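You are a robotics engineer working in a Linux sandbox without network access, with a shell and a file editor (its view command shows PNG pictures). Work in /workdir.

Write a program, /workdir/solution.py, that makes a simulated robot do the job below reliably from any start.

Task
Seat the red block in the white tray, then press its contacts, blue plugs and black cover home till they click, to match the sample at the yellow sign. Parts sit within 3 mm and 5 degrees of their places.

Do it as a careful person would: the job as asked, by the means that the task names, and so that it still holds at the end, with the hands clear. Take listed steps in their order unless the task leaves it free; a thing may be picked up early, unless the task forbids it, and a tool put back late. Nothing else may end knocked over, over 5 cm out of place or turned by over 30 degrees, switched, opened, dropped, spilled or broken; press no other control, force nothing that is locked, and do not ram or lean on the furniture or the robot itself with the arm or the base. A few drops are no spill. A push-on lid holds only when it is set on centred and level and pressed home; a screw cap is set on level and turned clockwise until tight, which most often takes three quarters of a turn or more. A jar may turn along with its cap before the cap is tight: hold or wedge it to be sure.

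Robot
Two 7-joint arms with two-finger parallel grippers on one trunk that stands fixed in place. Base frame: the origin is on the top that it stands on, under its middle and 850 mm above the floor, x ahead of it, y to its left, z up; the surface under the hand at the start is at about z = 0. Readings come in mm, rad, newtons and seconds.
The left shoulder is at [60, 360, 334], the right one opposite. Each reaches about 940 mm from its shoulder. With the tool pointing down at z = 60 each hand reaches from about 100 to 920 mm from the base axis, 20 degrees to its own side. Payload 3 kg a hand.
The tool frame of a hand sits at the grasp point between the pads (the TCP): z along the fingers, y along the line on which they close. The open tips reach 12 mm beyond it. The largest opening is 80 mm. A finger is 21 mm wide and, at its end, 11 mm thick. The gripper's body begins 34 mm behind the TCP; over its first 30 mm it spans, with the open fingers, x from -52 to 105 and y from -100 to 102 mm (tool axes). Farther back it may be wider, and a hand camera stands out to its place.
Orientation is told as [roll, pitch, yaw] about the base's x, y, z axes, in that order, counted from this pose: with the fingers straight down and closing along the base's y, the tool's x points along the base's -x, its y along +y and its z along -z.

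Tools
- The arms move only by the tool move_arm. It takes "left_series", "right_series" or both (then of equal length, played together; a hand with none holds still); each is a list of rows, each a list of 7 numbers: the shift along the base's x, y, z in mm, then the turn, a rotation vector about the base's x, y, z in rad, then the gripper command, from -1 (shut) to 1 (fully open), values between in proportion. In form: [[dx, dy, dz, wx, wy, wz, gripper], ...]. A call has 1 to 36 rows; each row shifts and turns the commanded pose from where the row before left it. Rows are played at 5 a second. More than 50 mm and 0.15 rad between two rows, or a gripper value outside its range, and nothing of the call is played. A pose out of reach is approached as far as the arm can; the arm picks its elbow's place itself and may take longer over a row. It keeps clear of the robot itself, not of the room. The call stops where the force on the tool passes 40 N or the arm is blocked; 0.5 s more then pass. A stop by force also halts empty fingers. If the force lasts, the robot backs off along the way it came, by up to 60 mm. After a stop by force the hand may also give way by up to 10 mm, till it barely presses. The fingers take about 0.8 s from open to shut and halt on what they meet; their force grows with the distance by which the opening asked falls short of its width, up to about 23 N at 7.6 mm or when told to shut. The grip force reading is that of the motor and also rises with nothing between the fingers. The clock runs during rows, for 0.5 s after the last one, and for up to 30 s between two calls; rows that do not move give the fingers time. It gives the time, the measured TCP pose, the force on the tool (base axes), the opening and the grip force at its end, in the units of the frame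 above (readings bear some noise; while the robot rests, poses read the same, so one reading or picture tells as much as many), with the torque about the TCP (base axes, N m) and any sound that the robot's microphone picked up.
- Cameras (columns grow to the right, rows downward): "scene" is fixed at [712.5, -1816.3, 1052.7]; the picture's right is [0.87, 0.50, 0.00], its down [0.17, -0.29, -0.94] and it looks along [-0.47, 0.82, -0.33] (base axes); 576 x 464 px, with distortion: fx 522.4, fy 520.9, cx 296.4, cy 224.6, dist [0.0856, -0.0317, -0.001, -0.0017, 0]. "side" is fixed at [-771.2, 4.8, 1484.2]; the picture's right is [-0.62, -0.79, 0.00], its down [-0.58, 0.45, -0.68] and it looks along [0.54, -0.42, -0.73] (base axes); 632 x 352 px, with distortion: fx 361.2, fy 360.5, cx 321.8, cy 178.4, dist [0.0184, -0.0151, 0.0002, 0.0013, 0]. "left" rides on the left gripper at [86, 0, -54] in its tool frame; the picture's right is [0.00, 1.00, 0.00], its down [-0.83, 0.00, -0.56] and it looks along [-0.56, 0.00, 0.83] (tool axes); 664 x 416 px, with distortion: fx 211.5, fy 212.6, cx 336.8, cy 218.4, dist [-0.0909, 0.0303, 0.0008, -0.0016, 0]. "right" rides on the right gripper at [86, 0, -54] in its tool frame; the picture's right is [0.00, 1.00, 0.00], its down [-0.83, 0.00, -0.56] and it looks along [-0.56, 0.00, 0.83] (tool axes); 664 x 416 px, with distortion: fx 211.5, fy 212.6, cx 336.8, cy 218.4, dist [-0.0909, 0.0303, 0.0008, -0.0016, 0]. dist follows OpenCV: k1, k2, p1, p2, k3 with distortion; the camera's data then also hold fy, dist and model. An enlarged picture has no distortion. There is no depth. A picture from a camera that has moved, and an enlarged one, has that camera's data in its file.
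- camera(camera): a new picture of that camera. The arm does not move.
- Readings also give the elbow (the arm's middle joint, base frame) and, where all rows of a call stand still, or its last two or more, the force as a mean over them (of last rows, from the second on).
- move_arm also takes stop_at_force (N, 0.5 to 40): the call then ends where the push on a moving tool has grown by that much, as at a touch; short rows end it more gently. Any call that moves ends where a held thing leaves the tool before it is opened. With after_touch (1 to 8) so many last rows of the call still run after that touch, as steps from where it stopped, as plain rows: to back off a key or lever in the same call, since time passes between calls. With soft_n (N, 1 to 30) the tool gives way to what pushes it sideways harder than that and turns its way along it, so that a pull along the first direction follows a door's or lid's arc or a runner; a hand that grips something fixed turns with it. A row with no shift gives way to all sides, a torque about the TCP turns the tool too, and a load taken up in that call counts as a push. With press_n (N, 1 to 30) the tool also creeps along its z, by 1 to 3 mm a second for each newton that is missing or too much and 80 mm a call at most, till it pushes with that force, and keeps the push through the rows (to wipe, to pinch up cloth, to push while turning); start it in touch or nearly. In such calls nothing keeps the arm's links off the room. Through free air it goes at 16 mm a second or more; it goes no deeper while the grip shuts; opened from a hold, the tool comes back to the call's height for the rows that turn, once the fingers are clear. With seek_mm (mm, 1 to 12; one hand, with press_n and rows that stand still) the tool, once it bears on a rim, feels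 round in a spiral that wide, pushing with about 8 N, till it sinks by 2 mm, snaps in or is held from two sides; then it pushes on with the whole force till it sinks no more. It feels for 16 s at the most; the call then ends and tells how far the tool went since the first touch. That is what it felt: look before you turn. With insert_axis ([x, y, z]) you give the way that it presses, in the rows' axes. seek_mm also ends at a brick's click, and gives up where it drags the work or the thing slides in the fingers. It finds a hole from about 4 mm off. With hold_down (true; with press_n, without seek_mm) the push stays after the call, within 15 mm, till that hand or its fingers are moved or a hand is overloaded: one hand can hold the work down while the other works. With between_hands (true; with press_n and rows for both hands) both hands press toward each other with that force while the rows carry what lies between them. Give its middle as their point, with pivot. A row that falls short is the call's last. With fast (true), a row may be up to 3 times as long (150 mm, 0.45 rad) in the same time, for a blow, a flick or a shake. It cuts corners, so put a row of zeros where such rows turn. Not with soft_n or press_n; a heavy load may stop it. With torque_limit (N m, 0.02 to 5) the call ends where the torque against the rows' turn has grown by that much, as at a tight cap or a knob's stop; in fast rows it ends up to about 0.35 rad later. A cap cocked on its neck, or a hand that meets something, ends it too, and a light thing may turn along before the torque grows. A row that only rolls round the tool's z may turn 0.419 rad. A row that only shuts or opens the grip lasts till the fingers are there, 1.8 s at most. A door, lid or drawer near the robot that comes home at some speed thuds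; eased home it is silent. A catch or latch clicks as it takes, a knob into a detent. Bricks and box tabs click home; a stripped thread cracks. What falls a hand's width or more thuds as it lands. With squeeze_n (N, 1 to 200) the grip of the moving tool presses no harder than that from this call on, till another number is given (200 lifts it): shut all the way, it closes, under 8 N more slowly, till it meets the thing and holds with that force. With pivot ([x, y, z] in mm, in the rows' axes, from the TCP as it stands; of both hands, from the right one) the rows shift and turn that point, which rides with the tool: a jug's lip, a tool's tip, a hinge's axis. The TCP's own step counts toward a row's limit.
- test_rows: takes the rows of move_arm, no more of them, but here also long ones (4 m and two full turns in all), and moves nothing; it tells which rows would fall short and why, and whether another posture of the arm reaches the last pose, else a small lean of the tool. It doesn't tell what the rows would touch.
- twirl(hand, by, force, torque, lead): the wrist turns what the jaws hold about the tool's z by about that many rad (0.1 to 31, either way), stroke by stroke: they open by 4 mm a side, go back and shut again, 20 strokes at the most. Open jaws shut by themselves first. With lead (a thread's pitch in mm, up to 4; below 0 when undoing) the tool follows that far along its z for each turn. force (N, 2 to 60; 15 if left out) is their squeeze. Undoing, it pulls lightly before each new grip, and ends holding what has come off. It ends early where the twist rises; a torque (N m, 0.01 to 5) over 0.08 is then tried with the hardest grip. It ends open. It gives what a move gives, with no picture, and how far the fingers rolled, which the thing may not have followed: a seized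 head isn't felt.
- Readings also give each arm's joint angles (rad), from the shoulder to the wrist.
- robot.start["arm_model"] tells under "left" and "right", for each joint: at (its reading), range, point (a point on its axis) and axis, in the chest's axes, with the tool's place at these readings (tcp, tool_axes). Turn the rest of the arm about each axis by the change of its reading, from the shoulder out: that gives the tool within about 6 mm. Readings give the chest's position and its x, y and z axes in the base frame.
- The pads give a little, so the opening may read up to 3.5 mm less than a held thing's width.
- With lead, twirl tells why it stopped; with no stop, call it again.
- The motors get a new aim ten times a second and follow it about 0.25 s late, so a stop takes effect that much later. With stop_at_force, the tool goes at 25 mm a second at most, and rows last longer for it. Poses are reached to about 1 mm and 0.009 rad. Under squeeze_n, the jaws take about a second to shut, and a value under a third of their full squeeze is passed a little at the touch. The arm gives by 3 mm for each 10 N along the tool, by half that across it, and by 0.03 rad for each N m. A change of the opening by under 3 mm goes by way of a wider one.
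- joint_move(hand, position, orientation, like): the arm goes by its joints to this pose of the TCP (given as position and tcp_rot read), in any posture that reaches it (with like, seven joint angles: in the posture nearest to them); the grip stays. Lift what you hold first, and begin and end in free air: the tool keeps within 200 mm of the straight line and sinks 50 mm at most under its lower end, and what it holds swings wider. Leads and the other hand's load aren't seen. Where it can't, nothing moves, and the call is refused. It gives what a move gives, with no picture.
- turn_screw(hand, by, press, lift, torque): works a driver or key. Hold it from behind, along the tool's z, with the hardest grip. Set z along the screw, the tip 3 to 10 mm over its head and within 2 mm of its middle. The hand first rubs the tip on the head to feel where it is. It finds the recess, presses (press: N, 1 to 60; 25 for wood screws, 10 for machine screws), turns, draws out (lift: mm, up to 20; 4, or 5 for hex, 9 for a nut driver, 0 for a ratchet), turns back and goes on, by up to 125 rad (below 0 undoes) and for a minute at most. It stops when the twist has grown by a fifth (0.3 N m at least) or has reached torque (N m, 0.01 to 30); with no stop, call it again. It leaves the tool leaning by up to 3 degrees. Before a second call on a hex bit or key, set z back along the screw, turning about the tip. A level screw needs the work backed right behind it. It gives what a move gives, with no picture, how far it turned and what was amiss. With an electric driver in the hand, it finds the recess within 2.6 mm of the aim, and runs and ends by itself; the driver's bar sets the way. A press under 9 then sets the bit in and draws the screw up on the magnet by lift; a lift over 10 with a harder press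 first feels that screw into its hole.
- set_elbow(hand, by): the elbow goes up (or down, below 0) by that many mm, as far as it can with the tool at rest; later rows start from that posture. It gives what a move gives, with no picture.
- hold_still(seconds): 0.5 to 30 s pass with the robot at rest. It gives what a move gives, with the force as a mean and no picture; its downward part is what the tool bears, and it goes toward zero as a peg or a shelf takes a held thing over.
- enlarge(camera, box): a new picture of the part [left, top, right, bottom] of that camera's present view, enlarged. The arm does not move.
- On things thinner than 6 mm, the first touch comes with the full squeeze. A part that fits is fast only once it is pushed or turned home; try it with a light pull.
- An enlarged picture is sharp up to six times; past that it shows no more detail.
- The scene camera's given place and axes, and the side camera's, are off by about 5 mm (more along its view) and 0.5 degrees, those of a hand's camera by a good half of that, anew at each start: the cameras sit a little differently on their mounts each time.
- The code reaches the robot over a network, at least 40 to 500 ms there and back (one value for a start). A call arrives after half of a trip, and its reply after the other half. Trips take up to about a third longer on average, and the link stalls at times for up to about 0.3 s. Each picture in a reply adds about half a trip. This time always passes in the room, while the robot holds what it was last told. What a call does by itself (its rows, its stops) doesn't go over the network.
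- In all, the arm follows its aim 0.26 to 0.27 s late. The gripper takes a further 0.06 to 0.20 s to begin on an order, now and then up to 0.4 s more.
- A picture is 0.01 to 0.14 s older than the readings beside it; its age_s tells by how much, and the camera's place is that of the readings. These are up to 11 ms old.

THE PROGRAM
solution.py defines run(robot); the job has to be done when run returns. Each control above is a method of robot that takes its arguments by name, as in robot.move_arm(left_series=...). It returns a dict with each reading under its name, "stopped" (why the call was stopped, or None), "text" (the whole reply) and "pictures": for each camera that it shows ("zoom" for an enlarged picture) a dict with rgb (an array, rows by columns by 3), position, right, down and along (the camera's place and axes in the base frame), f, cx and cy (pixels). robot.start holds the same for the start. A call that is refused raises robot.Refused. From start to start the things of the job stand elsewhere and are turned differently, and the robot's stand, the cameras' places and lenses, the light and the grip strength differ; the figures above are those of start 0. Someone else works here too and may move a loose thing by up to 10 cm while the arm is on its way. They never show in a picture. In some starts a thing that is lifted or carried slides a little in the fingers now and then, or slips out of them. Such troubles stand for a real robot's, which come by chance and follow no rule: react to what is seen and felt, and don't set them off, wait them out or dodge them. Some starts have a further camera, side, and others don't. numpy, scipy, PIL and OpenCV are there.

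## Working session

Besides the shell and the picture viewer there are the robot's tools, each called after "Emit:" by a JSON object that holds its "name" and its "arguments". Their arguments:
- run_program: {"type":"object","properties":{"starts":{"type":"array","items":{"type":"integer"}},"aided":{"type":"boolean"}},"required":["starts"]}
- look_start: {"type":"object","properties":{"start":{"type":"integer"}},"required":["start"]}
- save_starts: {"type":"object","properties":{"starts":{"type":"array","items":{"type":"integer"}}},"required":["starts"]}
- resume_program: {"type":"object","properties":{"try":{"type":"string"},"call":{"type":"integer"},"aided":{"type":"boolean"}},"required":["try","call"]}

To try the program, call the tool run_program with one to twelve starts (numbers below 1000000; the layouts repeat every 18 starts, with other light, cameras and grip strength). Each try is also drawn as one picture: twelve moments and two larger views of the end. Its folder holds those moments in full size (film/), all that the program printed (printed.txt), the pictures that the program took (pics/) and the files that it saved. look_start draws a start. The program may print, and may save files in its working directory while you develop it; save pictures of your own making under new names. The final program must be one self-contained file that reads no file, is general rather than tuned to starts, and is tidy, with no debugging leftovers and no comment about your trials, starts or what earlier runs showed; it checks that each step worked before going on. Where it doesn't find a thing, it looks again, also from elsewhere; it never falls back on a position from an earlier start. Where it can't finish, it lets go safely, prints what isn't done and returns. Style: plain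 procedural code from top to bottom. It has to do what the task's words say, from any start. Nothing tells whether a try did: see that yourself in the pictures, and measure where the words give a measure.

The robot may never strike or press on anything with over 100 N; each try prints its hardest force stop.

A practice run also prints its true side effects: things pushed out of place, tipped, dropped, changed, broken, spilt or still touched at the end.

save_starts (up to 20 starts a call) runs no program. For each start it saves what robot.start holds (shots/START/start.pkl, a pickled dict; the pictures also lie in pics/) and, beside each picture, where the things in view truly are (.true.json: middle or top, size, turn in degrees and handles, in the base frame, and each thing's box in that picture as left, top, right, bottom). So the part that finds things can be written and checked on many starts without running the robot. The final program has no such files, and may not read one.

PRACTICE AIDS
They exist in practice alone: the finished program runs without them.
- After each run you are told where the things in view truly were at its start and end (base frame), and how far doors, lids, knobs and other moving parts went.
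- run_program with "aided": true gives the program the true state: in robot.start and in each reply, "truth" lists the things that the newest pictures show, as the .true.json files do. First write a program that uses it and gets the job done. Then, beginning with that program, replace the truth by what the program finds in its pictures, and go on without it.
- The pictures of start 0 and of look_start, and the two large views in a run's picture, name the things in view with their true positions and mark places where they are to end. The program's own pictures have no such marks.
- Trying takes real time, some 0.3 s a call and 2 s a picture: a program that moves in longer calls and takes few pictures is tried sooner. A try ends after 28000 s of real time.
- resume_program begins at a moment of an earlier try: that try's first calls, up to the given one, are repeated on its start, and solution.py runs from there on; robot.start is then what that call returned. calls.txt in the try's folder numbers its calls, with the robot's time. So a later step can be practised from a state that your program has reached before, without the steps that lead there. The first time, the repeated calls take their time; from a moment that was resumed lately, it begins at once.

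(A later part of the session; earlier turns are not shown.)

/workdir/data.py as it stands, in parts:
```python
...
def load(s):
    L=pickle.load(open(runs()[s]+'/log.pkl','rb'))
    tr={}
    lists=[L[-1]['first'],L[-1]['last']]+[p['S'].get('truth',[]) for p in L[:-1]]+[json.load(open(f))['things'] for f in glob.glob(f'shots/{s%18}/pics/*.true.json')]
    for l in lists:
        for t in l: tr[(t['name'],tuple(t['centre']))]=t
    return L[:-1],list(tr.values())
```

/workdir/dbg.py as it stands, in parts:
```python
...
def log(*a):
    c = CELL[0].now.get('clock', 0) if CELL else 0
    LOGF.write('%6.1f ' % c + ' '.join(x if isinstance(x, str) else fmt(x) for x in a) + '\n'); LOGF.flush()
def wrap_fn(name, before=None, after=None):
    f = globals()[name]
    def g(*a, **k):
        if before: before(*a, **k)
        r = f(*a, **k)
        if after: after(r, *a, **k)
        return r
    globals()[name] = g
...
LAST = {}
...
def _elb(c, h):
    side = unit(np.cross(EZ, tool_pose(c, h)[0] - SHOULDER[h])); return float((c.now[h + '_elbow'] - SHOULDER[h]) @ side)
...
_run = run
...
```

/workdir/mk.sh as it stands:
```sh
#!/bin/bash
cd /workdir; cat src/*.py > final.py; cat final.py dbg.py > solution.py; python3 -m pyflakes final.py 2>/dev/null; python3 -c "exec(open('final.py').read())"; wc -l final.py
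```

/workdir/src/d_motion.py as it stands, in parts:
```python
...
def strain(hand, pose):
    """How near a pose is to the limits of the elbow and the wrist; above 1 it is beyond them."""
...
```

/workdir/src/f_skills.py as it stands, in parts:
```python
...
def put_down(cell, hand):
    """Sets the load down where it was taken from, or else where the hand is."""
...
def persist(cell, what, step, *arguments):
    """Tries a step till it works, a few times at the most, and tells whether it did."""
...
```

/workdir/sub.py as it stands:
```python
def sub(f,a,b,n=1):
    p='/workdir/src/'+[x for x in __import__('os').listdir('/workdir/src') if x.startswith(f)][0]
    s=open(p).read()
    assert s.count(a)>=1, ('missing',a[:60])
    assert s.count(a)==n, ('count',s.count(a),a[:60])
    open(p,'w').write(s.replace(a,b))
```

```bash
cd /workdir && cat src/e_look.py dbg.py
```

```text
# ---------------------------------------------------------------- looking

def camera_pose(picture):
    axes = np.stack([picture["right"], picture["down"], picture["along"]], axis=1)
    return np.array(picture["position"], float), Rotation.from_matrix(axes).as_matrix()


def note_mount(cell, hand, picture):
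    """Adds a picture's pose to the running mean of where the camera sits on the tool."""
    cell.photos[hand] += 1
    mount = compose(inverse(tool_pose(cell, hand)), camera_pose(picture))
    cell.mount[hand] = blend(cell.mount.get(hand, mount), mount, 1 / cell.photos[hand])


def photograph(cell, hand, points):
    """An enlarged picture of the part of the hand camera's view that holds these points."""
    lens = cell.robot.start["pictures"][hand]
    rays = local(compose(tool_pose(cell, hand), cell.mount[hand]), points)
    rays = (rays[:, :2] / np.maximum(rays[:, 2:], 1.0)).clip(-1.5, 1.5)
    uv = rays * (1 + lens["dist"][0] * (rays ** 2).sum(1, keepdims=True).clip(0, 1)) * lens["f"] + [lens["cx"], lens["cy"]]
    size = np.array(lens["rgb"].shape[1::-1])
    low, high = np.clip(uv.min(0), 0, size - 40), np.clip(uv.max(0), 40, size)
    shot = cell.robot.enlarge(camera=hand, box=[int(round(v)) for v in (*low, *high)])["pictures"]["zoom"]
    note_mount(cell, hand, shot)
    given, rgb = camera_pose(shot), shot["rgb"].astype(np.float32)
    tool = compose(given, inverse(cell.mount[hand]))
    screens = finger_boxes(tool, cell.now[hand + "_width"]) + palm_boxes(tool)[:1]
    sharpness = shot["f"] / np.linalg.norm(np.mean(points, axis=0) - given[0])
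    return {"rgb": rgb, "edges": edge_field(rgb, max(1.1, 0.6 * sharpness)), "f": shot["f"],
            "centre": np.array([shot["cx"], shot["cy"]]), "given": given, "tool": tool, "screens": screens,
            "load": [(body[0], body[1] + 2.0) for body in load_boxes(cell, hand, tool)],
            "pose": compose(given, cell.correction.get(hand, ORIGIN))}


def around(pose, x, y, low, high):
    return corners(box(pose, (-x, -y, low), (x, y, high)))


def view_pose(cell, hand, target, yaw, pitch, distance):
    """The tool pose from which the camera has the target in the middle of its free view."""
    tool = tool_at(np.zeros(3), yaw, pitch)
    eye = compose(tool, cell.mount[hand])
    return shifted(tool, target - eye[0] - distance * unit(eye[1] @ [0, -0.25, 1]))


def look_from(cell, hand, poses, points, count):
    """Pictures of these points from the first few of the poses that are clear, in reach and well apart."""
    pics = []
    for pose in poses:
        if len(pics) == count:
            break
        fresh = not near_any(place(pose, cell.mount[hand][0]), [pic["given"][0] for pic in pics], 85)
        if fresh and gap(hand_shape(cell, hand), pose, obstacles(cell)) > 20 and travel(cell, hand, pose):
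            pics.append(photograph(cell, hand, points))
    return pics


def in_sight(cell, hand, tool, points):
    """Tells for each point whether the camera would see it, past the fingers and their load, with the tool at this pose."""
    eye = compose(tool, cell.mount[hand])
    x, y, z = local(eye, points).T
    screens = finger_boxes(tool, max(cell.opening[hand], cell.now[hand + "_width"])) + load_boxes(cell, hand, tool)
    return (abs(x) < z) & (-0.8 * z < y) & (y < 0.5 * z) & ~blocked([(pose, half + 5) for pose, half in screens], eye[0], points)


def close_views(cell, hand, spot):
    """Tool poses from which the camera sees this spot from close by, the handiest first."""
    tool, parts, views = tool_pose(cell, hand), boxes_of(cell.parts.items()), []
    yaw = heading(spot - SHOULDER[hand]) + EASY_YAW[hand] + to_polar(hand, tool)[5]
    for twist, pitch, back, side in itertools.product(range(-135, 181, 45), (0, -20, 20), (90, 30, 140), (60, -60, 0, 130, -130)):
        eye = spot + turn(yaw + twist) @ [-back, side, 175.0]
        pose = tool_at(np.zeros(3), yaw + twist, pitch)
        pose = shifted(pose, eye - place(pose, cell.mount[hand][0]))
        if in_sight(cell, hand, pose, spot + 20 * np.array([EX, EY, -EX, -EY])).all() and not blocked(parts, eye, spot):
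            turning = abs(to_polar(hand, pose)[5] - to_polar(hand, tool)[5])
            views.append((turning / 90 + abs(pitch) / 15 + abs(np.hypot(back, side) - 110) / 25
                          + 3 * strain(hand, pose) ** 4 + np.linalg.norm(pose[0] - tool[0]) / 1000, pose))
    return [pose for _, pose in sorted(views, key=lambda view: view[0]) if strain(hand, pose) < 0.97]


def inspect(cell, spot, points):
    """Two close pictures of these points, from different sides."""
    for hand in (cell.hand, OTHER[cell.hand]):
        use_hand(cell, hand)
        pics = look_from(cell, hand, close_views(cell, hand, spot), points, 2)
        if len(pics) == 2:
            return pics
    return []


def views_of(cell, hand, target, angles):
    easy = heading(target - SHOULDER[hand]) + EASY_YAW[hand]
    return [view_pose(cell, hand, target, easy + yaw, pitch, distance) for yaw, pitch, distance in angles]


def mark_position(pic, pose, mark):
    """Where the picture shows the tray's yellow dot (mark 0) or the recess of one of its screws."""
    radius, step = (4.5, 0.15) if mark == 0 else (1.4, 0.15)
    grid = place(pose, ground_grid(TRAY_MARKS[mark], 2 * radius + 2.4, step, TRAY_MARKS[mark][2]))
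    rgb = sample(pic["rgb"], project(pic, grid))
    signal = rgb[..., :2].mean(-1) - rgb[..., 2] if mark == 0 else -rgb.mean(-1)
    r = np.linalg.norm(ground_grid((0, 0), round(1.8 * radius / step) * step, step, 0.0), axis=-1)
    disc, near = np.clip((radius - r) / 0.5 + 0.5, 0, 1), r < 1.6 * radius
    score = cv2.matchTemplate(signal, ((disc - disc[near].mean()) * near).astype(np.float32), cv2.TM_CCORR)
    top = np.maximum(score - (score.max() - 0.1 * np.ptp(score)), 0)
    i, j = np.array(ndimage.center_of_mass(top)) + len(r) // 2
    return project(pic, sample(grid.astype(np.float32), np.array([j, i])))


def calibrate(cell, hand):
    """Finds how the hand's camera really sits on its mount, from the tray's marks seen from several sides."""
    centre = place(cell.parts["tray"], [0, 0, 24])
    angles = [(-100, 0, 200), (0, 30, 220), (100, 0, 190), (10, 0, 170), (-55, 10, 220), (55, 10, 220), (-20, 15, 260)]
    pics = look_from(cell, hand, views_of(cell, hand, centre, angles), around(cell.parts["tray"], 84, 56, 24, 24), 4)
    screens = boxes_of(seated_pins(cell) + [part for part in cell.parts.items() if part[0] == "block"])
    seen = []
    for pic in pics:
        tray = find_part([pic], "tray", centre, 90, screens=screens)
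        if tray is not None:
            tray = fit([pic], model_of("tray"), tray, (3, 3, 5, 1, 1, 2), (1.5, 1, 0.7), screens)
            shown = in_view(pic, place(tray, TRAY_MARKS), screens)
            seen += [(pic, mark, mark_position(pic, tray, mark)) for mark in np.flatnonzero(shown)]

    def unpack(x):
        return (x[:3], Rotation.from_rotvec(x[3:6] / 1000).as_matrix()), flat_pose(*x[6:8], 0, x[8])

    def misses(x):
        correction, tray = unpack(x)
        marks = place(tray, TRAY_MARKS)
        errors = [(project(dict(pic, pose=compose(pic["given"], correction)), marks[mark]) - uv)
                  * np.linalg.norm(marks[mark] - pic["given"][0]) / pic["f"] for pic, mark, uv in seen]
        return np.r_[np.ravel(errors), x[:3] / 30, x[3:6] / 50]

    x = np.r_[np.zeros(6), centre[:2], heading(cell.parts["tray"][1][:, 0])]
    for loss in ("soft_l1", "cauchy"):
        x = least_squares(misses, x, loss=loss, f_scale=0.2).x
    if (np.linalg.norm(misses(x)[:-6].reshape(-1, 2), axis=1) < 0.5).sum() < 10:
        raise Trouble("the tray's marks were not seen well enough to check the camera")
    cell.correction[hand], cell.parts["tray"] = unpack(x)


def use_hand(cell, hand):
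    rest(cell, OTHER[hand])
    cell.hand = hand
    if hand not in cell.correction:
        calibrate(cell, hand)


def note_part(cell, name, pose):
    cell.parts[name] = pose
    if name == "block" and cell.joined:
        cell.parts["tray"] = shifted(pose, -POCKET_FLOOR * EZ)


def find_parts(cell, pics, names, centre, half):
    for name in names:
        pair = ("tray", "block") if cell.joined and name == "block" else (name,)
        others = [part for part in cell.parts.items() if part[0] not in pair]
        pose = find_part(pics, name, centre, half, boxes_of(others), POCKET_FLOOR * (len(pair) - 1))
        if pose is not None:
            note_part(cell, name, pose)


def get_bearings(cell):
    """Finds the sample, the tray and the block from high above the table."""
    rest(cell, "left")
    wanted = ("sample", "tray", "block")
    for x, y, yaw in ((400, -50, 45), (400, 150, 45), (450, -300, 0), (550, -50, 20), (330, -100, 90)):
        spot = flat_pose(x, y, 0, yaw)
        for pic in look_from(cell, "right", [view_pose(cell, "right", spot[0], yaw, 14, 480)], around(spot, 260, 470, 0, 0), 1):
            find_parts(cell, [pic], wanted, spot[0], 430)
        if all(name in cell.parts for name in wanted):
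            cell.area = work_area(cell)
            return calibrate(cell, "right")
    raise Trouble("not found: " + ", ".join(name for name in wanted if name not in cell.parts))


def overlook(cell, area, half, height, count):
    """Pictures of a patch of the table from places round it; each call uses other places."""
    cell.surveys += 1
    hand, poses = cell.hand, []
    area = min((area, compose(area, flat_pose(0, 0, 0, 180))),
               key=lambda frame: abs(to_polar(hand, tool_at(frame[0], heading(frame[1][:, 0])))[5]))
    for angle in 47.0 * cell.surveys + np.array([0, 180, 90, 270, 45, 225, 135, 315]):
        offset = turn(angle) @ EX * [0.25, 0.45, 0] * height + height * EZ
        tool = tool_at(np.zeros(3), heading(area[1][:, 0]), 19 + np.degrees(np.arctan2(offset[0], height)))
        poses.append(shifted(tool, place(area, offset) - place(tool, cell.mount[hand][0])))
    pics = look_from(cell, hand, poses, around(area, *half, 0, 40), count)
    return pics if len(pics) > 1 else []


def note_pins(cell, pics, centre, half, count, least):
    """Replaces what is known of the loose pins in this square by what the pictures show."""
    known = [pose for kind, pose, _ in cell.pins if np.abs(middle(kind, pose) - centre)[:2].max() < half]
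    found = [(kind, pose, score) for kind, pose, score in find_pins(pics, centre, half, cell.parts, count, known)
             if score > (SURE if near_any(middle(kind, pose), cell.tried, 10) else least)]
    fresh = [middle(*pin[:2]) for pin in found]
    cell.pins = found + [pin for pin in cell.pins if np.abs(middle(*pin[:2]) - centre)[:2].max() > half - 12
                         and not near_any(middle(*pin[:2]), fresh, 10)]


def near_any(point, others, distance):
    return any(np.linalg.norm(point - other) < distance for other in others)


def work_area(cell):
    """A frame in the middle of the table's used part, with y along the row of parts and x away from the robot."""
    row = cell.parts["sample"][0] - cell.parts["block"][0]
    centre, across = cell.parts["block"][0] + 0.45 * row, unit(np.cross(row, EZ))
    across *= np.sign(across @ centre)
    return flat_pose(*(centre - 40 * across)[:2], 0, heading(across))


def missing_parts(cell):
    held = [load.name for load in cell.load.values()]
    return [name for name in ("block", "cover") if name not in cell.parts and name not in held]


def survey(cell):
    """Looks for the parts and pins anew, over the whole work area at once."""
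    use_hand(cell, "right")
    pics = overlook(cell, cell.area, (210, 330), 390, 4)
    if pics:
        held = [load.name for load in cell.load.values()] + ["sample"] + ["tray"] * cell.joined
        find_parts(cell, pics, [name for name in SIZE if name not in held], cell.area[0], 360)
        note_pins(cell, pics, cell.area[0], 290, 24, 0.1)


def search_patch(cell, spot):
    """Looks more closely round one spot, also for parts that do not lie flat."""
    pics = overlook(cell, (spot * [1, 1, 0], cell.area[1]), (130, 150), 290, 3)
    if pics:
        find_parts(cell, pics, missing_parts(cell), spot, 190)
        for name in missing_parts(cell):
            pose = find_propped_part(pics, name, spot, cell.parts["sample"])
            if pose is not None:
                cell.parts[name] = pose
        note_pins(cell, pics, spot, 135, 14, 0.15)


def search(cell, round_):
    """Looks where something was lost; else over the whole work area, at once or patch by patch in turn."""
    if cell.lost is not None:
        spot, cell.lost = cell.lost, None
        search_patch(cell, spot)
    elif round_ % 3 < 2:
        survey(cell)
    else:
        for x, y in ((-120, 230), (-120, 0), (-120, -230), (120, -230), (120, 0), (120, 230)):
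            search_patch(cell, place(cell.area, [x, y, 0]))


def read_sample(cell):
    """Notes the kind of pin in each hole of the sample."""
    pose = cell.parts["sample"]
    target, front = place(pose, [0, 0, 50]), heading(pose[1][:, 1])
    for hand in ("right", "left"):
        use_hand(cell, hand)
        poses = [view_pose(cell, hand, target, front + yaw, pitch, 220) for yaw, pitch in (
            (180, 34), (100, 0), (-100, 0), (60, 0), (-60, 0), (0, 0), (140, 20), (-140, 20))]
        pics = look_from(cell, hand, poses, around(pose, 78, 48, 24, 66), 2)
        pose = find_part(pics, "sample", target, 90) if pics else None
        if pose is not None:
            cell.parts["sample"] = pose
            sign = thing_boxes("sample", pose)[-1:]
            cell.pattern = [pin_kind(pics, compose(pose, (hole + 4.5 * EZ, np.eye(3))), sign) for hole in HOLES]
            return
        pose = cell.parts["sample"]
    raise Trouble("the sample could not be read")


# ======== development wrappers (not part of the final program)
import pickle, time, traceback
np.set_printoptions(precision=1, suppress=True, linewidth=200)
LOGF = open('trace.txt', 'w'); PICS = []; CELL = []; T0 = time.time()
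def fmt(v):
    if isinstance(v, tuple) and len(v) == 2 and isinstance(v[1], np.ndarray) and v[1].shape == (3, 3):
        e = Rotation.from_matrix(v[1] if v[1][2, 2] > 0 else v[1] @ TOOL_DOWN).as_euler('ZYX', degrees=True)
        return '<%s|%s>' % (' '.join('%.1f' % x for x in v[0]), ' '.join('%.1f' % x for x in e))
    if isinstance(v, SimpleNamespace): return '.'
    if isinstance(v, dict): return 'pic%d' % v['id'] if 'id' in v else '{..}'
    if isinstance(v, (list, tuple)): return '[' + ','.join(fmt(x) for x in v[:14]) + ']'
    if isinstance(v, np.ndarray): return str(v) if v.size < 7 else 'arr'
    if isinstance(v, float): return '%.2f' % v
    return str(v)
def log(*a):
    c = CELL[0].now.get('clock', 0) if CELL else 0
    LOGF.write('%6.1f ' % c + ' '.join(x if isinstance(x, str) else fmt(x) for x in a) + '\n'); LOGF.flush()
def wrap_fn(name, before=None, after=None):
    f = globals()[name]
    def g(*a, **k):
        if before: before(*a, **k)
        r = f(*a, **k)
        if after: after(r, *a, **k)
        return r
    globals()[name] = g
_print = print
def print(*a):
    _print('%.0f' % CELL[0].now.get('clock', 0), *a); log('PRINT', *[str(x) for x in a])
LAST = {}
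def _note(c, r):
    CELL or CELL.append(c); LAST['text'] = r['text']
wrap_fn('note', _note)
def _play(r, c, h, poses, **o):
    t = tool_pose(c, h); extra = [l[:70] for l in LAST['text'].split('\n') if not l.startswith(('left', 'right', 'chest', 'clock', 'truth'))]
    log('  play', h[0], len(poses), str(o.get('stop_at_force', '')), t, 'err', t[0] - poses[-1][0], 'F', np.array(c.now[h + '_contact_force']), 'w', c.now[h + '_width'], 'e%.0f' % _elb(c, h), np.array(c.now[h + '_elbow']).round(), str(extra or ''))
wrap_fn('play', None, _play)
def _photo(p, c, h, pts):
    p['id'] = len(PICS); PICS.append({k: (v.astype(np.uint8) if k == 'rgb' else v) for k, v in p.items() if k != 'edges'}); PICS[-1]['sharp'] = p['f'] / np.linalg.norm(np.mean(pts, axis=0) - p['given'][0])
    PICS[-1]['state'] = dict(pins=list(c.pins), parts=dict(c.parts), seated=dict(c.seated), load={k: dict(vars(v)) for k, v in c.load.items()}, hand=h, truth=c.now.get('truth'))
    log('  photo', p['id'], h[0], 'settle', p['tool'][0] - tool_pose(c, h)[0])
wrap_fn('photograph', None, _photo)
wrap_fn('way_to', None, lambda r, c, h, g, then=(): r is None and log('  noway', h[0], g, 'strain', float(max(strain(h, p) for p in (g, *then)))))
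wrap_fn('find_part', None, lambda r, pics, n, *a, **k: log(' find_part', pics, n, r, r and float(quality(pics, model_of(n), r))))
wrap_fn('find_pins', None, lambda r, pics, *a: log(' find_pins', pics, ' '.join('%s%s:%.2f' % (k[0], fmt(np.r_[middle(k, p), tilt(p)]), q) for k, p, q in r)))
wrap_fn('calibrate', None, lambda r, c, h: log('calib', h, c.correction[h], c.parts['tray']))
wrap_fn('hover_over', None, lambda r, c, n, p: log(' grasp', n, p, r, c.opening[r[0]]))
wrap_fn('read_sample', None, lambda r, c: log('pattern', c.pattern))
wrap_fn('close_on', None, lambda r, c, h, *a: log(' closed', c.load[h].pose, c.load[h].width))
wrap_fn('measure_load', None, lambda r, c, h: log(' held', c.load[h].pose))
wrap_fn('feel_in', None, lambda r, c, h, *a: log(' feel', str([l[:200] for l in LAST['text'].split('\n') if not l.startswith(('left', 'right', 'chest', 'clock', 'truth'))])))
def _elb(c, h):
    side = unit(np.cross(EZ, tool_pose(c, h)[0] - SHOULDER[h])); return float((c.now[h + '_elbow'] - SHOULDER[h]) @ side)
wrap_fn('raise_elbow', lambda c, h: abs(_elb(c, h)) > 150 and log(' elbow', _elb(c, h), np.array(c.now[h + '_elbow'])), lambda r, c, h: 'elbow' in LAST['text'][:60] and log(' elbow after', _elb(c, h), LAST['text'][:100]))
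wrap_fn('refit_base', None, lambda r, c, p, n: log(' base', p, c.parts[n], float(quality([p], model_of(n), c.parts[n], boxes_of(seated_pins(c))))))
wrap_fn('best_part', None, lambda r, pics, n, g, sp, sc: len(g) == 1 and log(' best_part', pics, n, r, r and float(quality(pics, model_of(n), r, sc))))
wrap_fn('find_propped_part', None, lambda r, pics, n, *a: log(' propped', pics, n, r, r and float(quality(pics, model_of(n), r))))
wrap_fn('lower', None, lambda r, *a: log(' lower', float(r)))
for _n in ('seat_block', 'seat_pin', 'seat_cover', 'survey', 'search_patch', 'hand_over', 'put_down', 'press_pin'):
    wrap_fn(_n, lambda c, *a, _n=_n, **k: log('==', _n, *a, 'real %.0f cpu %.0f' % (time.time() - T0, time.process_time())))
_run = run
def run(robot):
    try: _run(robot)
    finally:
        pickle.dump(PICS, open('pics.pkl', 'wb')); _print('real %.0f cpu %.0f pics %d clicks %d' % (time.time() - T0, time.process_time(), len(PICS), CELL[0].clicks))
```

```bash
cd /workdir && cat src/b_vision.py src/c_pins.py
```

```text
# ---------------------------------------------------------------- pictures

def project(pic, points):
    q = local(pic["pose"], points)
    return q[..., :2] / np.maximum(q[..., 2:], 1.0) * pic["f"] + pic["centre"]


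def sample(image, uv):
    flat = uv.reshape(-1, 2).astype(np.float32)
    padded = np.zeros((len(flat) // 1024 + 1, 1024, 2), np.float32)
    padded.reshape(-1, 2)[:len(flat)] = flat
    values = cv2.remap(image, padded, None, cv2.INTER_LINEAR, borderMode=cv2.BORDER_REPLICATE)
    return values.reshape(-1, image.shape[2])[:len(flat)].reshape(uv.shape[:-1] + image.shape[2:])


def in_view(pic, points, screens=()):
    uv = project(pic, points)
    inside = ((uv > 2) & (uv < np.array(pic["rgb"].shape[1::-1]) - 3)).all(-1)
    return inside & ~blocked(pic["screens"] + pic["load"] + list(screens), pic["pose"][0], points)


def colours(pics, points, screens=()):
    """The colours at these points, from all pictures that show them."""
    found = [sample(p["rgb"], project(p, points))[in_view(p, points, screens)] for p in pics]
    return np.concatenate(found)


def hue(rgb, name):
    r, g, b = np.moveaxis(rgb, -1, 0)
    lead = {"red": r - 2 * g + b - np.abs(g - b), "gold": np.minimum(r, 1.5 * g) - b, "blue": b - (r + g) / 2}[name]
    return lead / (rgb.max(-1) + 20.0)


def hue_at(pics, points, name, screens=()):
    rgb = colours(pics, points, screens)
    return float(np.median(hue(rgb, name))) if len(rgb) else 0.0


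def edge_field(rgb, blur):
    """For each pixel, the strength and doubled direction of its edge (two numbers), and whether it counts."""
    smooth = cv2.GaussianBlur(np.log(rgb + 25.0), (0, 0), blur)
    gx, gy = (cv2.Sobel(smooth, cv2.CV_32F, a, 1 - a, scale=blur / 8) for a in (1, 0))
    xx, yy, xy = (gx * gx).mean(-1), (gy * gy).mean(-1), (gx * gy).mean(-1)
    floor = max(0.018 ** 2, 8 * float(np.median(xx + yy)))
    return np.dstack([(xx - yy) / (xx + yy + floor), 2 * xy / (xx + yy + floor), np.ones_like(xx)])


def support(pic, edges, screens=()):
    """How much of these edges the picture shows, and how much of them it could show."""
    points, tangents, weights = edges
    normal = unit((np.cross(tangents, points - pic["pose"][0]) @ pic["pose"][1])[..., :2])
    field = sample(pic["edges"], project(pic, points))
    match = field[..., 0] * (normal[..., 0] ** 2 - normal[..., 1] ** 2) + field[..., 1] * 2 * normal.prod(-1)
    weights = weights * in_view(pic, points, screens)
    return (match * weights).sum(-1), (field[..., 2] * weights).sum(-1)


def quality(pics, model, pose, screens=()):
    shown, total = np.sum([support(p, model(pose, p["pose"][0]), screens) for p in pics], axis=0)
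    return shown / (total + 5.0)


def fit(pics, model, pose, spread, reaches, screens=()):
    """Moves a pose till the model's edges lie on those in the pictures.

    spread: how far it may be off along and about its own axes; reaches: the search width per round.
    """
    first = pose
    prior = np.diag(1 / np.r_[spread[:3], np.radians(spread[3:])] ** 2)
    for reach in reaches:
        rows, offsets, trust = [], [], []
        for pic in pics:
            eye = pic["pose"][0]
            points, tangents, weights = model(pose, eye)
            keep = (weights > 0) & in_view(pic, points, screens)
            if not keep.any():
                continue
            points, tangents, weights = points[keep], tangents[keep], weights[keep]
            pixel = np.linalg.norm(pose[0] - eye) / pic["f"]
            width = max(reach, 1.5 * pixel)
            steps = np.arange(-np.ceil(2 * width / pixel) - 2, np.ceil(2 * width / pixel) + 3) * pixel / 2
            normal = unit(np.cross(tangents, points - eye))
            line = points[:, None] + steps[:, None] * normal[:, None]
            profile = sum(sample(pic["rgb"], project(pic, line + k * pixel * tangents[:, None])) for k in (-1, 0, 1))
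            slope = ndimage.gaussian_filter1d(np.log(profile / 3 + 25.0), 1.6, axis=1, order=1, mode="nearest")
            slope = np.linalg.norm(slope, axis=-1)
            peak = (slope[:, 1:-1] >= slope[:, :-2]) & (slope[:, 1:-1] > slope[:, 2:])
            best = 1 + (np.sqrt(slope[:, 1:-1]) * peak * np.exp(-(steps[1:-1] / width) ** 2)).argmax(1)
            before, at, after = (slope[np.arange(len(best)), best + k] for k in (-1, 0, 1))
            offsets.append(steps[best] + np.clip((after - before) / (2 * at - before - after + 1e-9), -1, 1) * pixel / 4)
            trust.append(weights * peak.any(1) * at ** 2 / (at ** 2 + 0.015 ** 2) / (0.3 ** 2 + pixel ** 2))
            rows.append(np.hstack([normal @ pose[1], np.cross(points - pose[0], normal) @ pose[1]]))
        if not rows:
            break
        rows, offsets, trust = np.vstack(rows), np.concatenate(offsets), np.concatenate(trust)
        gone = np.r_[local(first, pose[0]), Rotation.from_matrix(first[1].T @ pose[1]).as_rotvec()]
        step = np.zeros(6)
        for scale in (1.0, 0.5, 0.3, 0.3):
            weight = trust / (1 + ((offsets - rows @ step) / (scale * reach)) ** 2)
            step = np.linalg.solve((rows.T * weight) @ rows + prior, (rows.T * weight) @ offsets - prior @ gone)
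        pose = compose(pose, (step[:3], Rotation.from_rotvec(step[3:]).as_matrix()))
    return pose


# ---------------------------------------------------------------- edge models

def polyline(vertices, z, weight=1.0):
    rows = []
    for a, b in zip(np.array(vertices[:-1], float), np.array(vertices[1:], float)):
        length = np.linalg.norm(b - a)
        for t in np.linspace(3, length - 3, int(length / 2.5)):
            rows.append([*(a + t * unit(b - a)), z, *unit(b - a), 0, weight])
    return rows


def rectangle(x, y, z, weight=1.0, key=0.0):
    return polyline([(-x + key, -y), (x, -y), (x, y), (-x, y), (-x, -y + key)] + [(-x + key, -y)] * (key > 0), z, weight)


def rings(centres, radius, z, weight=1.0):
    angles = np.linspace(0, 2 * np.pi, 16, endpoint=False)
    return [[c[0] + radius * np.cos(a), c[1] + radius * np.sin(a), z, -np.sin(a), np.cos(a), 0, weight]
            for c in centres for a in angles]


EDGES = {
    "tray": rectangle(70, 42, 23.5, 0.5) + rectangle(52.5, 25.5, 23, 1.0, 9.0) + rings([KEY_DOT["tray"]], 4.5, 24, 2.0),
    "sample": rectangle(55.3, 24.8, 49.8) + rings(HOLES, 5.0, 50, 0.5) + rings([KEY_DOT["tray"]], 4.5, 24, 2.0)
    + polyline([(-70, 42), (-70, -42), (70, -42), (70, 42)], 23.5, 0.5),
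    "block": rectangle(51.7, 24.7, 23.6, 0.5, 9.0) + rings(HOLES, 5.0, 24) + rings(HOLES, 3.7, 22.7, 0.5)
    + rings([KEY_DOT["block"]], 1.8, 24),
    "cover": rectangle(55.3, 24.8, 19.8) + rings(HOLES, 5.0, 20),
    "rack": rectangle(127.7, 14.7, 19.7, 0.5) + rings(RACK_HOLES, 4.2, 20),
}


def model_of(name):
    """A function that gives the edges of a thing at a pose, as seen from an eye."""
    if name in PIN_LENGTH:
        return lambda pose, eye: pin_outline(name, pose[0], pose[1][:, 2], eye)
    table = np.array(EDGES[name])
    return lambda pose, eye: (place(pose, table[:, :3]), table[:, 3:6] @ pose[1].T, table[:, 6])


def pin_outline(kind, foot, axis, eye):
    """The edges of pins as seen from the eye; foot and axis may hold many pins at once."""
    radius, length = PIN_RADIUS[kind], PIN_LENGTH[kind]
    foot, axis = foot[..., None, :], axis[..., None, :]
    sight = unit(eye - foot - 22 * axis)
    cos = (sight * axis).sum(-1)
    sin = np.sqrt(np.maximum(1 - cos ** 2, 1e-4))
    side = unit(np.cross(axis, sight) + 1e-6)
    near, up = np.cross(side, axis), np.cross(sight, side)
    pieces = []
    for r, heights, beyond in ((radius, np.linspace(COLLAR_TOP + 2, length - radius, 5), -cos),
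                               (SHANK_RADIUS, np.array([3.0, 6.0, 13.0]), cos)):
        h, s = np.tile(heights, 2), np.repeat([-1.0, 1.0], len(heights))
        clear = np.abs(h - (SHANK + COLLAR_TOP) / 2) * sin > 5 * beyond + 1.5 * sin
        pieces.append((foot + h[:, None] * axis + r * s[:, None] * side, axis, 1.5 * sin * clear))
    a = np.radians(np.arange(-75, 76, 25))[:, None]
    pieces.append((foot + (length - radius) * axis + radius * (np.cos(a) * up + np.sin(a) * side),
                   np.cos(a) * side - np.sin(a) * up, 0.8 * (cos > -0.6)))
    a = np.radians(np.arange(15, 360, 30))[:, None]
    front, wide = np.cos(a[:, 0]) > 0, np.abs(np.sin(a[:, 0])) > 0.8
    for h, r, shown in ((COLLAR_TOP, COLLAR_RADIUS, front | wide & (cos > 0) | ~wide & (sin < 0.15)),
                        (SHANK, COLLAR_RADIUS, front & (sin > 0.4) | wide & (cos < 0)),
                        (0.3, TIP_RADIUS, 0.8 * (front & (sin > 0.35)))):
        tangent = np.cos(a) * side - np.sin(a) * near
        seen_length = np.linalg.norm(np.cross(tangent, sight), axis=-1)
        pieces.append((foot + h * axis + r * (np.cos(a) * near + np.sin(a) * side), tangent, shown * seen_length))
    return (np.concatenate([p for p, _, _ in pieces], -2),
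            np.concatenate([np.broadcast_to(t, p.shape) for p, t, _ in pieces], -2),
            np.concatenate([np.broadcast_to(w, p.shape[:-1]) for p, _, w in pieces], -1))


# ---------------------------------------------------------------- finding things

def ground_grid(centre, half, step, z):
    x, y = np.meshgrid(*(centre[k] + np.arange(-half, half + step / 2, step) for k in (0, 1)))
    return np.dstack([x, y, np.full_like(x, z)])


def peaks(score, count, apart):
    top = (score == ndimage.maximum_filter(score, apart)) & (score > 0)
    order = np.argsort(-score[top])[:count]
    return [tuple(index) for index in np.argwhere(top)[order]]


def part_guesses(pics, name, ground, half, count):
    """The likeliest poses of a part that lies on this plane, as (score, pose), from its top edges in a plan view."""
    table = np.array(EDGES[name])
    table = table[table[:, 2] > table[:, 2].max() - 1.2]
    plan = ground_grid((0, 0), half, 1.0, table[:, 2].max())
    grid, field, views = place(ground, plan), 0, 0
    for pic in pics:
        seen = in_view(pic, grid[::4, ::4]).repeat(4, 0).repeat(4, 1)[:len(grid), :len(grid)]
        edges = edge_field(sample(pic["rgb"], project(pic, grid)), 1.0)
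        field, views = field + (edges[..., 0] + 1j * edges[..., 1]) * seen, views + seen
    field = ndimage.gaussian_filter(field / np.maximum(views, 1), 1.2)[::2, ::2]
    size = fft.next_fast_len(len(field) + SIZE[name][0] // 4 + 8)
    spectrum = fft.fft2(field.astype(np.complex64), (size, size))
    best, best_yaw = np.zeros(field.shape), np.zeros(field.shape)
    for yaw in np.arange(0, 180, 360 / SIZE[name][0]):
        cell = np.round(table[:, :3] @ turn(yaw).T / 2).astype(int)
        tangent = table[:, 3:6] @ turn(yaw).T
        stamp = np.zeros((size, size), np.complex64)
        np.add.at(stamp, (cell[:, 1], cell[:, 0]), -table[:, 6] * (tangent[:, 0] + 1j * tangent[:, 1]) ** 2)
        score = fft.ifft2(spectrum * np.conj(fft.fft2(stamp))).real[:len(field), :len(field)]
        best_yaw[score > best] = yaw
        best = np.maximum(best, score)
    return [(best[i, j], compose(ground, flat_pose(*plan[2 * i, 2 * j, :2], 0, best_yaw[i, j])))
            for i, j in peaks(best, count, 9)]


def keyed(pics, name, pose):
    """Of a pose and its half turn, the one that has the yellow dot in its place, and how yellow that is."""
    ring = ground_grid(KEY_DOT[name], 1.0, 1.0, KEY_DOT[name][2]).reshape(-1, 3)
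    options = [(pose[0], pose[1] @ turn(a)) for a in (0, 180)]
    yellow = [hue_at(pics, place(p, ring), "gold") for p in options]
    return options[int(np.argmax(yellow))], max(yellow)


def looks_like(pics, name, pose, screens):
    """Whether the colours at this pose are those of the part."""
    top = place(pose, [[x, 0, 50 if name == "sample" else SIZE[name][2]] for x in (-45, -25, 0, 25, 45)])
    if (hue_at(pics, top, "red", screens) > 0.2) != (name == "block"):
        return False
    return name not in ("tray", "sample") or keyed(pics, name, pose)[1] > 0.15


def best_part(pics, name, guesses, spread, screens):
    """The pose that fits best after starting from these guesses, or None."""
    model, best, best_pose = model_of(name), 0.4, None
    for pose in guesses:
        pose = fit(pics, model, pose, spread, (3, 2, 1), screens)
        if name in KEY_DOT:
            pose = keyed(pics, name, pose)[0]
        pose = fit(pics, model, pose, spread, (1.5, 1, 0.7), screens)
        score = quality(pics, model, pose, screens)
        if score > best and looks_like(pics, name, pose, screens):
            best, best_pose = score, pose
    return best_pose


def find_part(pics, name, centre, half, taken=(), z=0.0, screens=()):
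    """The pose of a part that lies flat within this square and outside the taken boxes, or None."""
    guesses = [pose for _, pose in part_guesses(pics, name, flat_pose(*centre[:2], z, 0), half, 10)
               if distance_to(taken, pose[0] + 5 * EZ) > 0]
    return best_part(pics, name, guesses, (5, 5, 0.5, 0.01, 0.01, 5), screens)


def find_propped_part(pics, name, centre, sample_pose):
    """The pose of a part that lies on or leans against something near this place, or None."""
    normals = [EZ] + [turn(a, lean) @ EZ for lean, step in ((15, 60), (30, 30), (45, 30)) for a in range(0, 360, step)]
    guesses = []
    for pic in pics[:2]:
        found = [guess for normal in normals for z in range(14, 90, 12) for guess in part_guesses(
            [pic], name, ([*centre[:2], z] - SIZE[name][2] * normal, swing(EZ, normal)), 100, 2)]
        found = [guess for guess in found if np.linalg.norm((guess[1][0] - sample_pose[0])[:2]) > 45]
        for _, pose in sorted(found, key=lambda guess: -guess[0])[:8]:
            pose = fit([pic], model_of(name), pose, (5, 5, 10, 10, 10, 5), (3, 2, 1.5, 1))
            sight = unit(pose[0] - pic["pose"][0])
            guesses.append(max((shifted(pose, d * sight) for d in np.arange(-12, 13, 1.5)),
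                               key=lambda option: quality(pics, model_of(name), option)))
    return best_part(pics, name, guesses, (5, 5, 5, 8, 8, 5), ())


def pin_kind(pics, pose, screens=()):
    points = place(pose, [[0, 0, h] for h in np.arange(20, 35, 2.0)])
    gold, blue = hue_at(pics, points, "gold", screens), hue_at(pics, points, "blue", screens)
    return "gold" if gold > 0.25 else "blue" if blue > 0.3 else "silver"


def middle(name, pose):
    return place(pose, [0, 0, (PIN_LENGTH[name] if name in PIN_LENGTH else SIZE[name][2]) / 2])


def without(pic, parts):
    """A copy of the picture in which the edges that belong to these parts are wiped out."""
    wipe = np.zeros(pic["rgb"].shape[:2], np.uint8)
    for name, pose in parts.items():
        width = int(2 + 3 * pic["f"] / np.linalg.norm(pose[0] - pic["pose"][0]))
        for body in thing_boxes(name, pose):
            if local(pic["pose"], corners(body))[:, 2].min() < 20:
                continue
            uv = project(pic, corners(body)).round().astype(int)
            for a, b in BOX_EDGES:
                cv2.line(wipe, uv[a].tolist(), uv[b].tolist(), 1, width)
            if name != "rack":
                cv2.fillConvexPoly(wipe, cv2.convexHull(uv), 1)
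        for uv in project(pic, model_of(name)(pose, None)[0]).clip(-999, 9999).round().astype(int):
            cv2.circle(wipe, uv.tolist(), width // 2 + 1, 1, -1)
    return dict(pic, edges=pic["edges"] * (1 - wipe)[..., None])


def edge_density(pics, grid, heights, taken):
    """For each place of the grid, how clearly all pictures show edges at these heights above it."""
    total, views = np.zeros(grid.shape[:2]), np.zeros(grid.shape[:2])
    for pic in pics:
        blur = 2.5 * pic["f"] / np.linalg.norm(pic["pose"][0] - grid.mean((0, 1)))
        strength = cv2.GaussianBlur(np.linalg.norm(pic["edges"][..., :2], axis=-1), (0, 0), blur)[..., None]
        seen = in_view(pic, grid[::3, ::3] + max(heights) * EZ, taken).repeat(3, 0).repeat(3, 1)[:len(grid), :len(grid)]
        total += seen * np.mean([np.log(sample(strength, project(pic, grid + h * EZ))[..., 0] + 0.05) for h in heights], 0)
        views += seen
    return np.exp((total - 1.0) / (views + 0.5)) * (views > 1) * (distance_to(taken, grid + 5 * EZ) > 1.5)


def pin_scores(pics, feet, axes):
    axes = np.broadcast_to(axes, feet.shape)
    shown, total = np.sum([support(p, pin_outline("silver", feet, axes, p["pose"][0])) for p in pics], axis=0)
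    return shown / (total + 5.0)


def standing_pins(pics, grid, taken, count):
    density = edge_density(pics, grid, (8.0, 17.0, 26.0, 36.0), taken)
    likely = density > np.sort(density.ravel())[-4000:][0]
    score = np.zeros(density.shape)
    score[likely] = pin_scores(pics, grid[likely], EZ)
    return [(grid[i, j], np.eye(3)) for i, j in peaks(score, count, 5)]


def raised_pin(pics, foot):
    """The best place near this one for a pin that stands in the rack or hangs by its collar on an edge."""
    feet = ground_grid(foot, 4.5, 1.5, foot[2]).reshape(-1, 3)
    return feet[np.argmax(pin_scores(pics, feet, EZ))], np.eye(3)


def lying_pin(pics, spot):
    axes = np.array([turn(a, 3.0) @ EX for a in range(0, 360, 10)])[:, None]
    along, across = (g.reshape(-1, 1) for g in np.meshgrid(np.arange(6, 37, 3.0), np.arange(-3, 3.1, 1.5)))
    feet = spot + 6.5 * EZ - along * axes * [1, 1, 0] + across * np.cross(EZ, axes)
    i, j = np.unravel_index(np.argmax(pin_scores(pics, feet, axes)), feet.shape[:2])
    return feet[i, j], swing(EZ, axes[i, 0])


def settle_pin(pics, pose, screens):
    """The kind and pose of the pin that fits best near this pose."""
    spread = (3, 3, 3, 5, 5, 0.01) if tilt(pose) > 45 else (3, 3, 1, 4, 4, 0.01)
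    for reaches in ((2.5, 1.5), (1, 0.7)):
        kind = pin_kind(pics, pose, screens)
        pose = fit(pics, model_of(kind), pose, spread, reaches, screens)
    return kind, pose


def find_pins(pics, centre, half, parts, count, guesses):
    """The pins within this square, as (kind, pose, quality), the surest first."""
    taken = boxes_of(parts.items()) + trunk_boxes()
    pics = [without(pic, parts) for pic in pics]
    strict = [dict(pic, edges=np.maximum(pic["edges"], np.float32([-1, -1, 1]))) for pic in pics]

    def judge(kind, pose, screens):
        if tilt(pose) < 45:
            return quality(pics, model_of(kind), pose, screens)
        free = distance_to(taken, place(pose, [[0, 0, 4], [0, 0, SHANK], [0, 0, 34]])).min() > 2.5
        return free * quality(strict, model_of(kind), pose, screens) - 0.06

    grid = ground_grid(centre, half, np.clip(half / 80, 1.2, 2.0), 0.0)
    poses = guesses + standing_pins(pics, grid, taken, count)
    feet = [pose[0] * [1, 1, 0] + (SIZE[name][2] - SHANK) * EZ for pose in poses for name in parts
            if distance_to(thing_boxes(name, parts[name])[:1], pose[0] + 5 * EZ) < 10]
    if "rack" in parts:
        feet += [hole for hole in place(parts["rack"], RACK_HOLES) if np.abs(hole - centre)[:2].max() < half]
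    poses += [raised_pin(pics, foot) for foot in feet]
    poses += [lying_pin(strict, grid[i, j]) for i, j in peaks(edge_density(pics, grid, (5.0,), taken), count // 2, 7)]
    pins, found = [], []
    for kind, pose in sorted((settle_pin(pics, pose, taken) for pose in poses), key=lambda pin: -judge(*pin, taken)):
        score, spot = judge(kind, pose, taken + found), middle(kind, pose)
        if score > 0.1 and distance_to(found, spot) > 3 and distance_to(trunk_boxes(), spot) > 45 and spot[0] > 60:
            pins.append((kind, pose, score))
            found += [(body[0], body[1] + 1.5) for body in thing_boxes(kind, pose)]
    return pins
```

```bash
cd /workdir && cat sub.py dev.py rep.py ctx.py t16.py summ.py; nproc; ls runs | tail -30
```

```text
def sub(f,a,b,n=1):
    p='/workdir/src/'+[x for x in __import__('os').listdir('/workdir/src') if x.startswith(f)][0]
    s=open(p).read()
    assert s.count(a)>=1, ('missing',a[:60])
    assert s.count(a)==n, ('count',s.count(a),a[:60])
    open(p,'w').write(s.replace(a,b))
import numpy as np,cv2,pickle,time,glob,sys
src=''.join(open(f).read() for f in sorted(glob.glob('/workdir/src/*.py')))
exec(compile(src,'src','exec'))
from util import montage
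np.set_printoptions(precision=2,suppress=True,linewidth=200)
def pics_of(run):
    d=glob.glob(f'/workdir/runs/{run}*')[0]; return pickle.load(open(d+'/pics.pkl','rb'))
def ready(p):
    rgb=p['rgb'].astype(np.float32); return dict(p,rgb=rgb,edges=edge_field(rgb,max(1.1,0.6*p['sharp'])))
def draw(pic,edges,k=1,im=None,col=(0,255,0)):
    if im is None: im=cv2.resize(pic['rgb'].astype(np.uint8)[...,::-1],None,fx=k,fy=k,interpolation=cv2.INTER_CUBIC)
    P,T,w=edges; ok=(w>0)&in_view(dict(pic,load=[]),P)
    for u in project(pic,P[ok]): cv2.circle(im,tuple(((u+0.5)*k-0.5).round().astype(int)),1 if k>1 else 0,col,-1)
    return im
def show(ims,cols=2,scale=1.0):
    import os
    if os.path.exists('/tmp/m.png'): os.remove('/tmp/m.png')
    montage([np.ascontiguousarray(i['rgb'][...,::-1]).astype(np.uint8) if isinstance(i,dict) else i for i in ims],'/tmp/m.png',cols,scale)
if __name__=='__main__':
    P=pics_of(sys.argv[1]); show([P[int(i)] for i in sys.argv[2:]])
import sys,glob,re
for d in sorted(glob.glob(f'/workdir/runs/{sys.argv[1]}_*'),key=lambda d:int(d.split('start')[1])):
    print(d.split('/')[-1],' | '.join(l.strip()[:110] for l in open(d+'/printed.txt').read().strip().split('\n')[-14:]))
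import sys,glob
d=glob.glob(f'/workdir/runs/{sys.argv[1]}')[0]; t0,t1=float(sys.argv[2]),float(sys.argv[3]); w=int(sys.argv[4]) if len(sys.argv)>4 else 230
for l in open(d+'/trace.txt'):
    if t0<=float(l[:7].split()[0])<=t1 and ' photo ' not in l: print(l.rstrip()[:w].replace('  ',' '))
from dev import *
def plan(bodies,extra,c,half=260,k=0.9,title=''):
    n=int(2*half*k); im=np.full((n,n,3),255,np.uint8)
    def px(p): return np.c_[n/2+(p[:,0]-c[0])*k,n/2-(p[:,1]-c[1])*k].round().astype(np.int32)
    for body in bodies:
        q=corners(body); z=q[:,2].max(); cv2.polylines(im,[cv2.convexHull(px(q))],True,(0,0,255) if z>100 else (255,0,0) if z>55 else (0,0,0))
    for body in extra: cv2.polylines(im,[cv2.convexHull(px(corners(body)))],True,(0,160,0))
    cv2.putText(im,title,(5,15),0,0.5,(0,0,0)); return im
def things_of(st):
    b=st['parts']['block']
    return list(st['parts'].items())+[(k,compose(b,(HOLES[h]-SHANK*EZ,np.eye(3)))) for h,k in st['seated'].items()]+[p[:2] for p in st['pins'] if p[2]>0.3]
if __name__=='__main__':
  ims=[]
  for run in ('016_start2','016_start3','016_start6','016_start11','016_start4','016_start0'):
    P=pics_of(run)
    st=[p['state'] for p in P if 'cover' in p['state']['parts'] and 'block' in p['state']['parts']]
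    st=max(st,key=lambda s:len(s['seated']))
    cv=st['parts']['cover']
    ims.append(plan(boxes_of(things_of(st))+trunk_boxes(),palm_boxes(compose(cv,tool_at((0,0,17),0)))[:3],cv[0]-[40,0,0],title=run))
  show(ims,3)
import json,glob,pickle
for s in range(18):
    seen={}
    for f in sorted(glob.glob(f'shots/{s}/pics/*.true.json')):
        for t in json.load(open(f))['things']:
            seen[(t['name'],tuple(t['centre']))]=t
    st=pickle.load(open(f'shots/{s}/start.pkl','rb'))
    print('==',s,st['left_position'],st['right_position'],list(st['pictures']))
    for k,t in sorted(seen.items()):
        if 'straight pin' in k[0]: continue
        print('  ',t['name'],t['centre'],t.get('size'),t.get('yaw'),t.get('tilt'),t.get('foot_top_z'), {a:b for a,b in t.items() if a not in('name','centre','size','yaw','tilt','foot_top_z','box','handles','moves','axis','pivot','now','shut_open')} or '')
2
015_start1
015_start12
015_start13
015_start15
015_start2
015_start3
015_start4
016_start0
016_start10
016_start11
016_start15
016_start2
016_start3
016_start4
016_start5
016_start6
016_start7
016_start8
016_start9
017_start116
017_start134
017_start26
017_start44
017_start62
017_start8
017_start80
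017_start98
018_start8
019_start8
020_start4
```

```bash
cd /workdir && cat > e5.py <<'EOF'
from sub import sub
sub('f','    cell.vacated = cell.load[hand].home\n','    cell.vacated.append(cell.load[hand].home)\n')
sub('f','*cell.vacated[:2] + [x, y]','*cell.vacated[0][:2] + [x, y]')
sub('f','''def tidy_up(cell):
    for hand in list(cell.load):
        put_down(cell, hand)
''','''def make_room(cell):
    persist(cell, "moving the cover aside", clear_cover)
    for hand in list(cell.load):
        put_down(cell, hand)


def tidy_up(cell):
    for hand in list(cell.load):
        put_down(cell, hand)
''')
sub('f','parts={}, pins=[], pattern=[], seated={}, joined=False, covered=False)','parts={}, pins=[], pattern=[], seated={}, vacated=[], base_doubted=False, joined=False, covered=False)')
sub('f','''    steps = [("block", seat_block), ("cover", seat_cover)]''','''    steps = [("block", seat_block), ("room for the cover", make_room), ("cover", seat_cover)]''')
sub('f','steps[1:1] = [','steps[2:2] = [')
sub('f','steps.insert(1, ','steps.insert(2, ')
EOF
python3 e5.py && python3 - <<'EOF'
s=open('/workdir/dbg.py').read()
s=s.replace("""wrap_fn('raise_elbow', lambda c, h: abs(_elb(c, h)) > 150 and log(' elbow', _elb(c, h), np.array(c.now[h + '_elbow'])), lambda r, c, h: 'elbow' in LAST['text'][:60] and log(' elbow after', _elb(c, h), LAST['text'][:100]))""",
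"""_re = raise_elbow
def raise_elbow(c, h, allowed):
    e0, t0 = _elb(c, h), c.now['clock']; _re(c, h, allowed)
    if c.now['clock'] != t0: log(' elbow', e0, '->', _elb(c, h), np.array(c.now[h + '_elbow']), str(c.now['stopped']))""")
s=s.replace("""'strain', float(max(strain(h, p) for p in (g, *then)))))""","""'strain', float(max(strain(h, p) for p in (g, *then))), LAST.pop('test', '')[:400].replace('\\n', ' ')))""")
s=s.replace("'put_down', 'press_pin')","'put_down', 'press_pin', 'clear_cover')")
s=s.replace("""def run(robot):
    try: _run(robot)""","""class Spy:
    def __init__(self, r): self.r = r
    def __getattr__(self, k): return getattr(self.r, k)
    def test_rows(self, **k):
        r = self.r.test_rows(**k); LAST['test'] = 'n%d ' % len(list(k.values())[0]) + r['text']; return r
def run(robot):
    try: _run(Spy(robot))""")
open('/workdir/dbg.py','w').write(s)
EOF
./mk.sh; cat t14.py | head -50
```

```text
1504 final.py
from dev import *
for run,ids,c,half,n in (('015_start13',(32,33),(390,-55),40,6),('015_start13',(38,39),(390,-55),40,6),('015_start13',(5,6,7,8),None,290,24),('015_start1',(5,6,7,8),None,290,24),('015_start4',(7,8,9,10),None,290,24),('015_start15',(5,6,7,8),None,290,24)):
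    P=pics_of(run); parts=P[ids[-1]+1]['state']['parts']; pics=[ready(P[i]) for i in ids]
    c=np.array([*c,20.]) if c else work_area(SimpleNamespace(parts=parts))[0]
    t=time.time(); r=find_pins(pics,c,half,parts,n,[])
    print(run,'%.1fs'%(time.time()-t),' '.join('%s%s:%.2f'%(k[0],np.r_[middle(k,p),tilt(p)].round().astype(int),q) for k,p,q in r[:14]))
```

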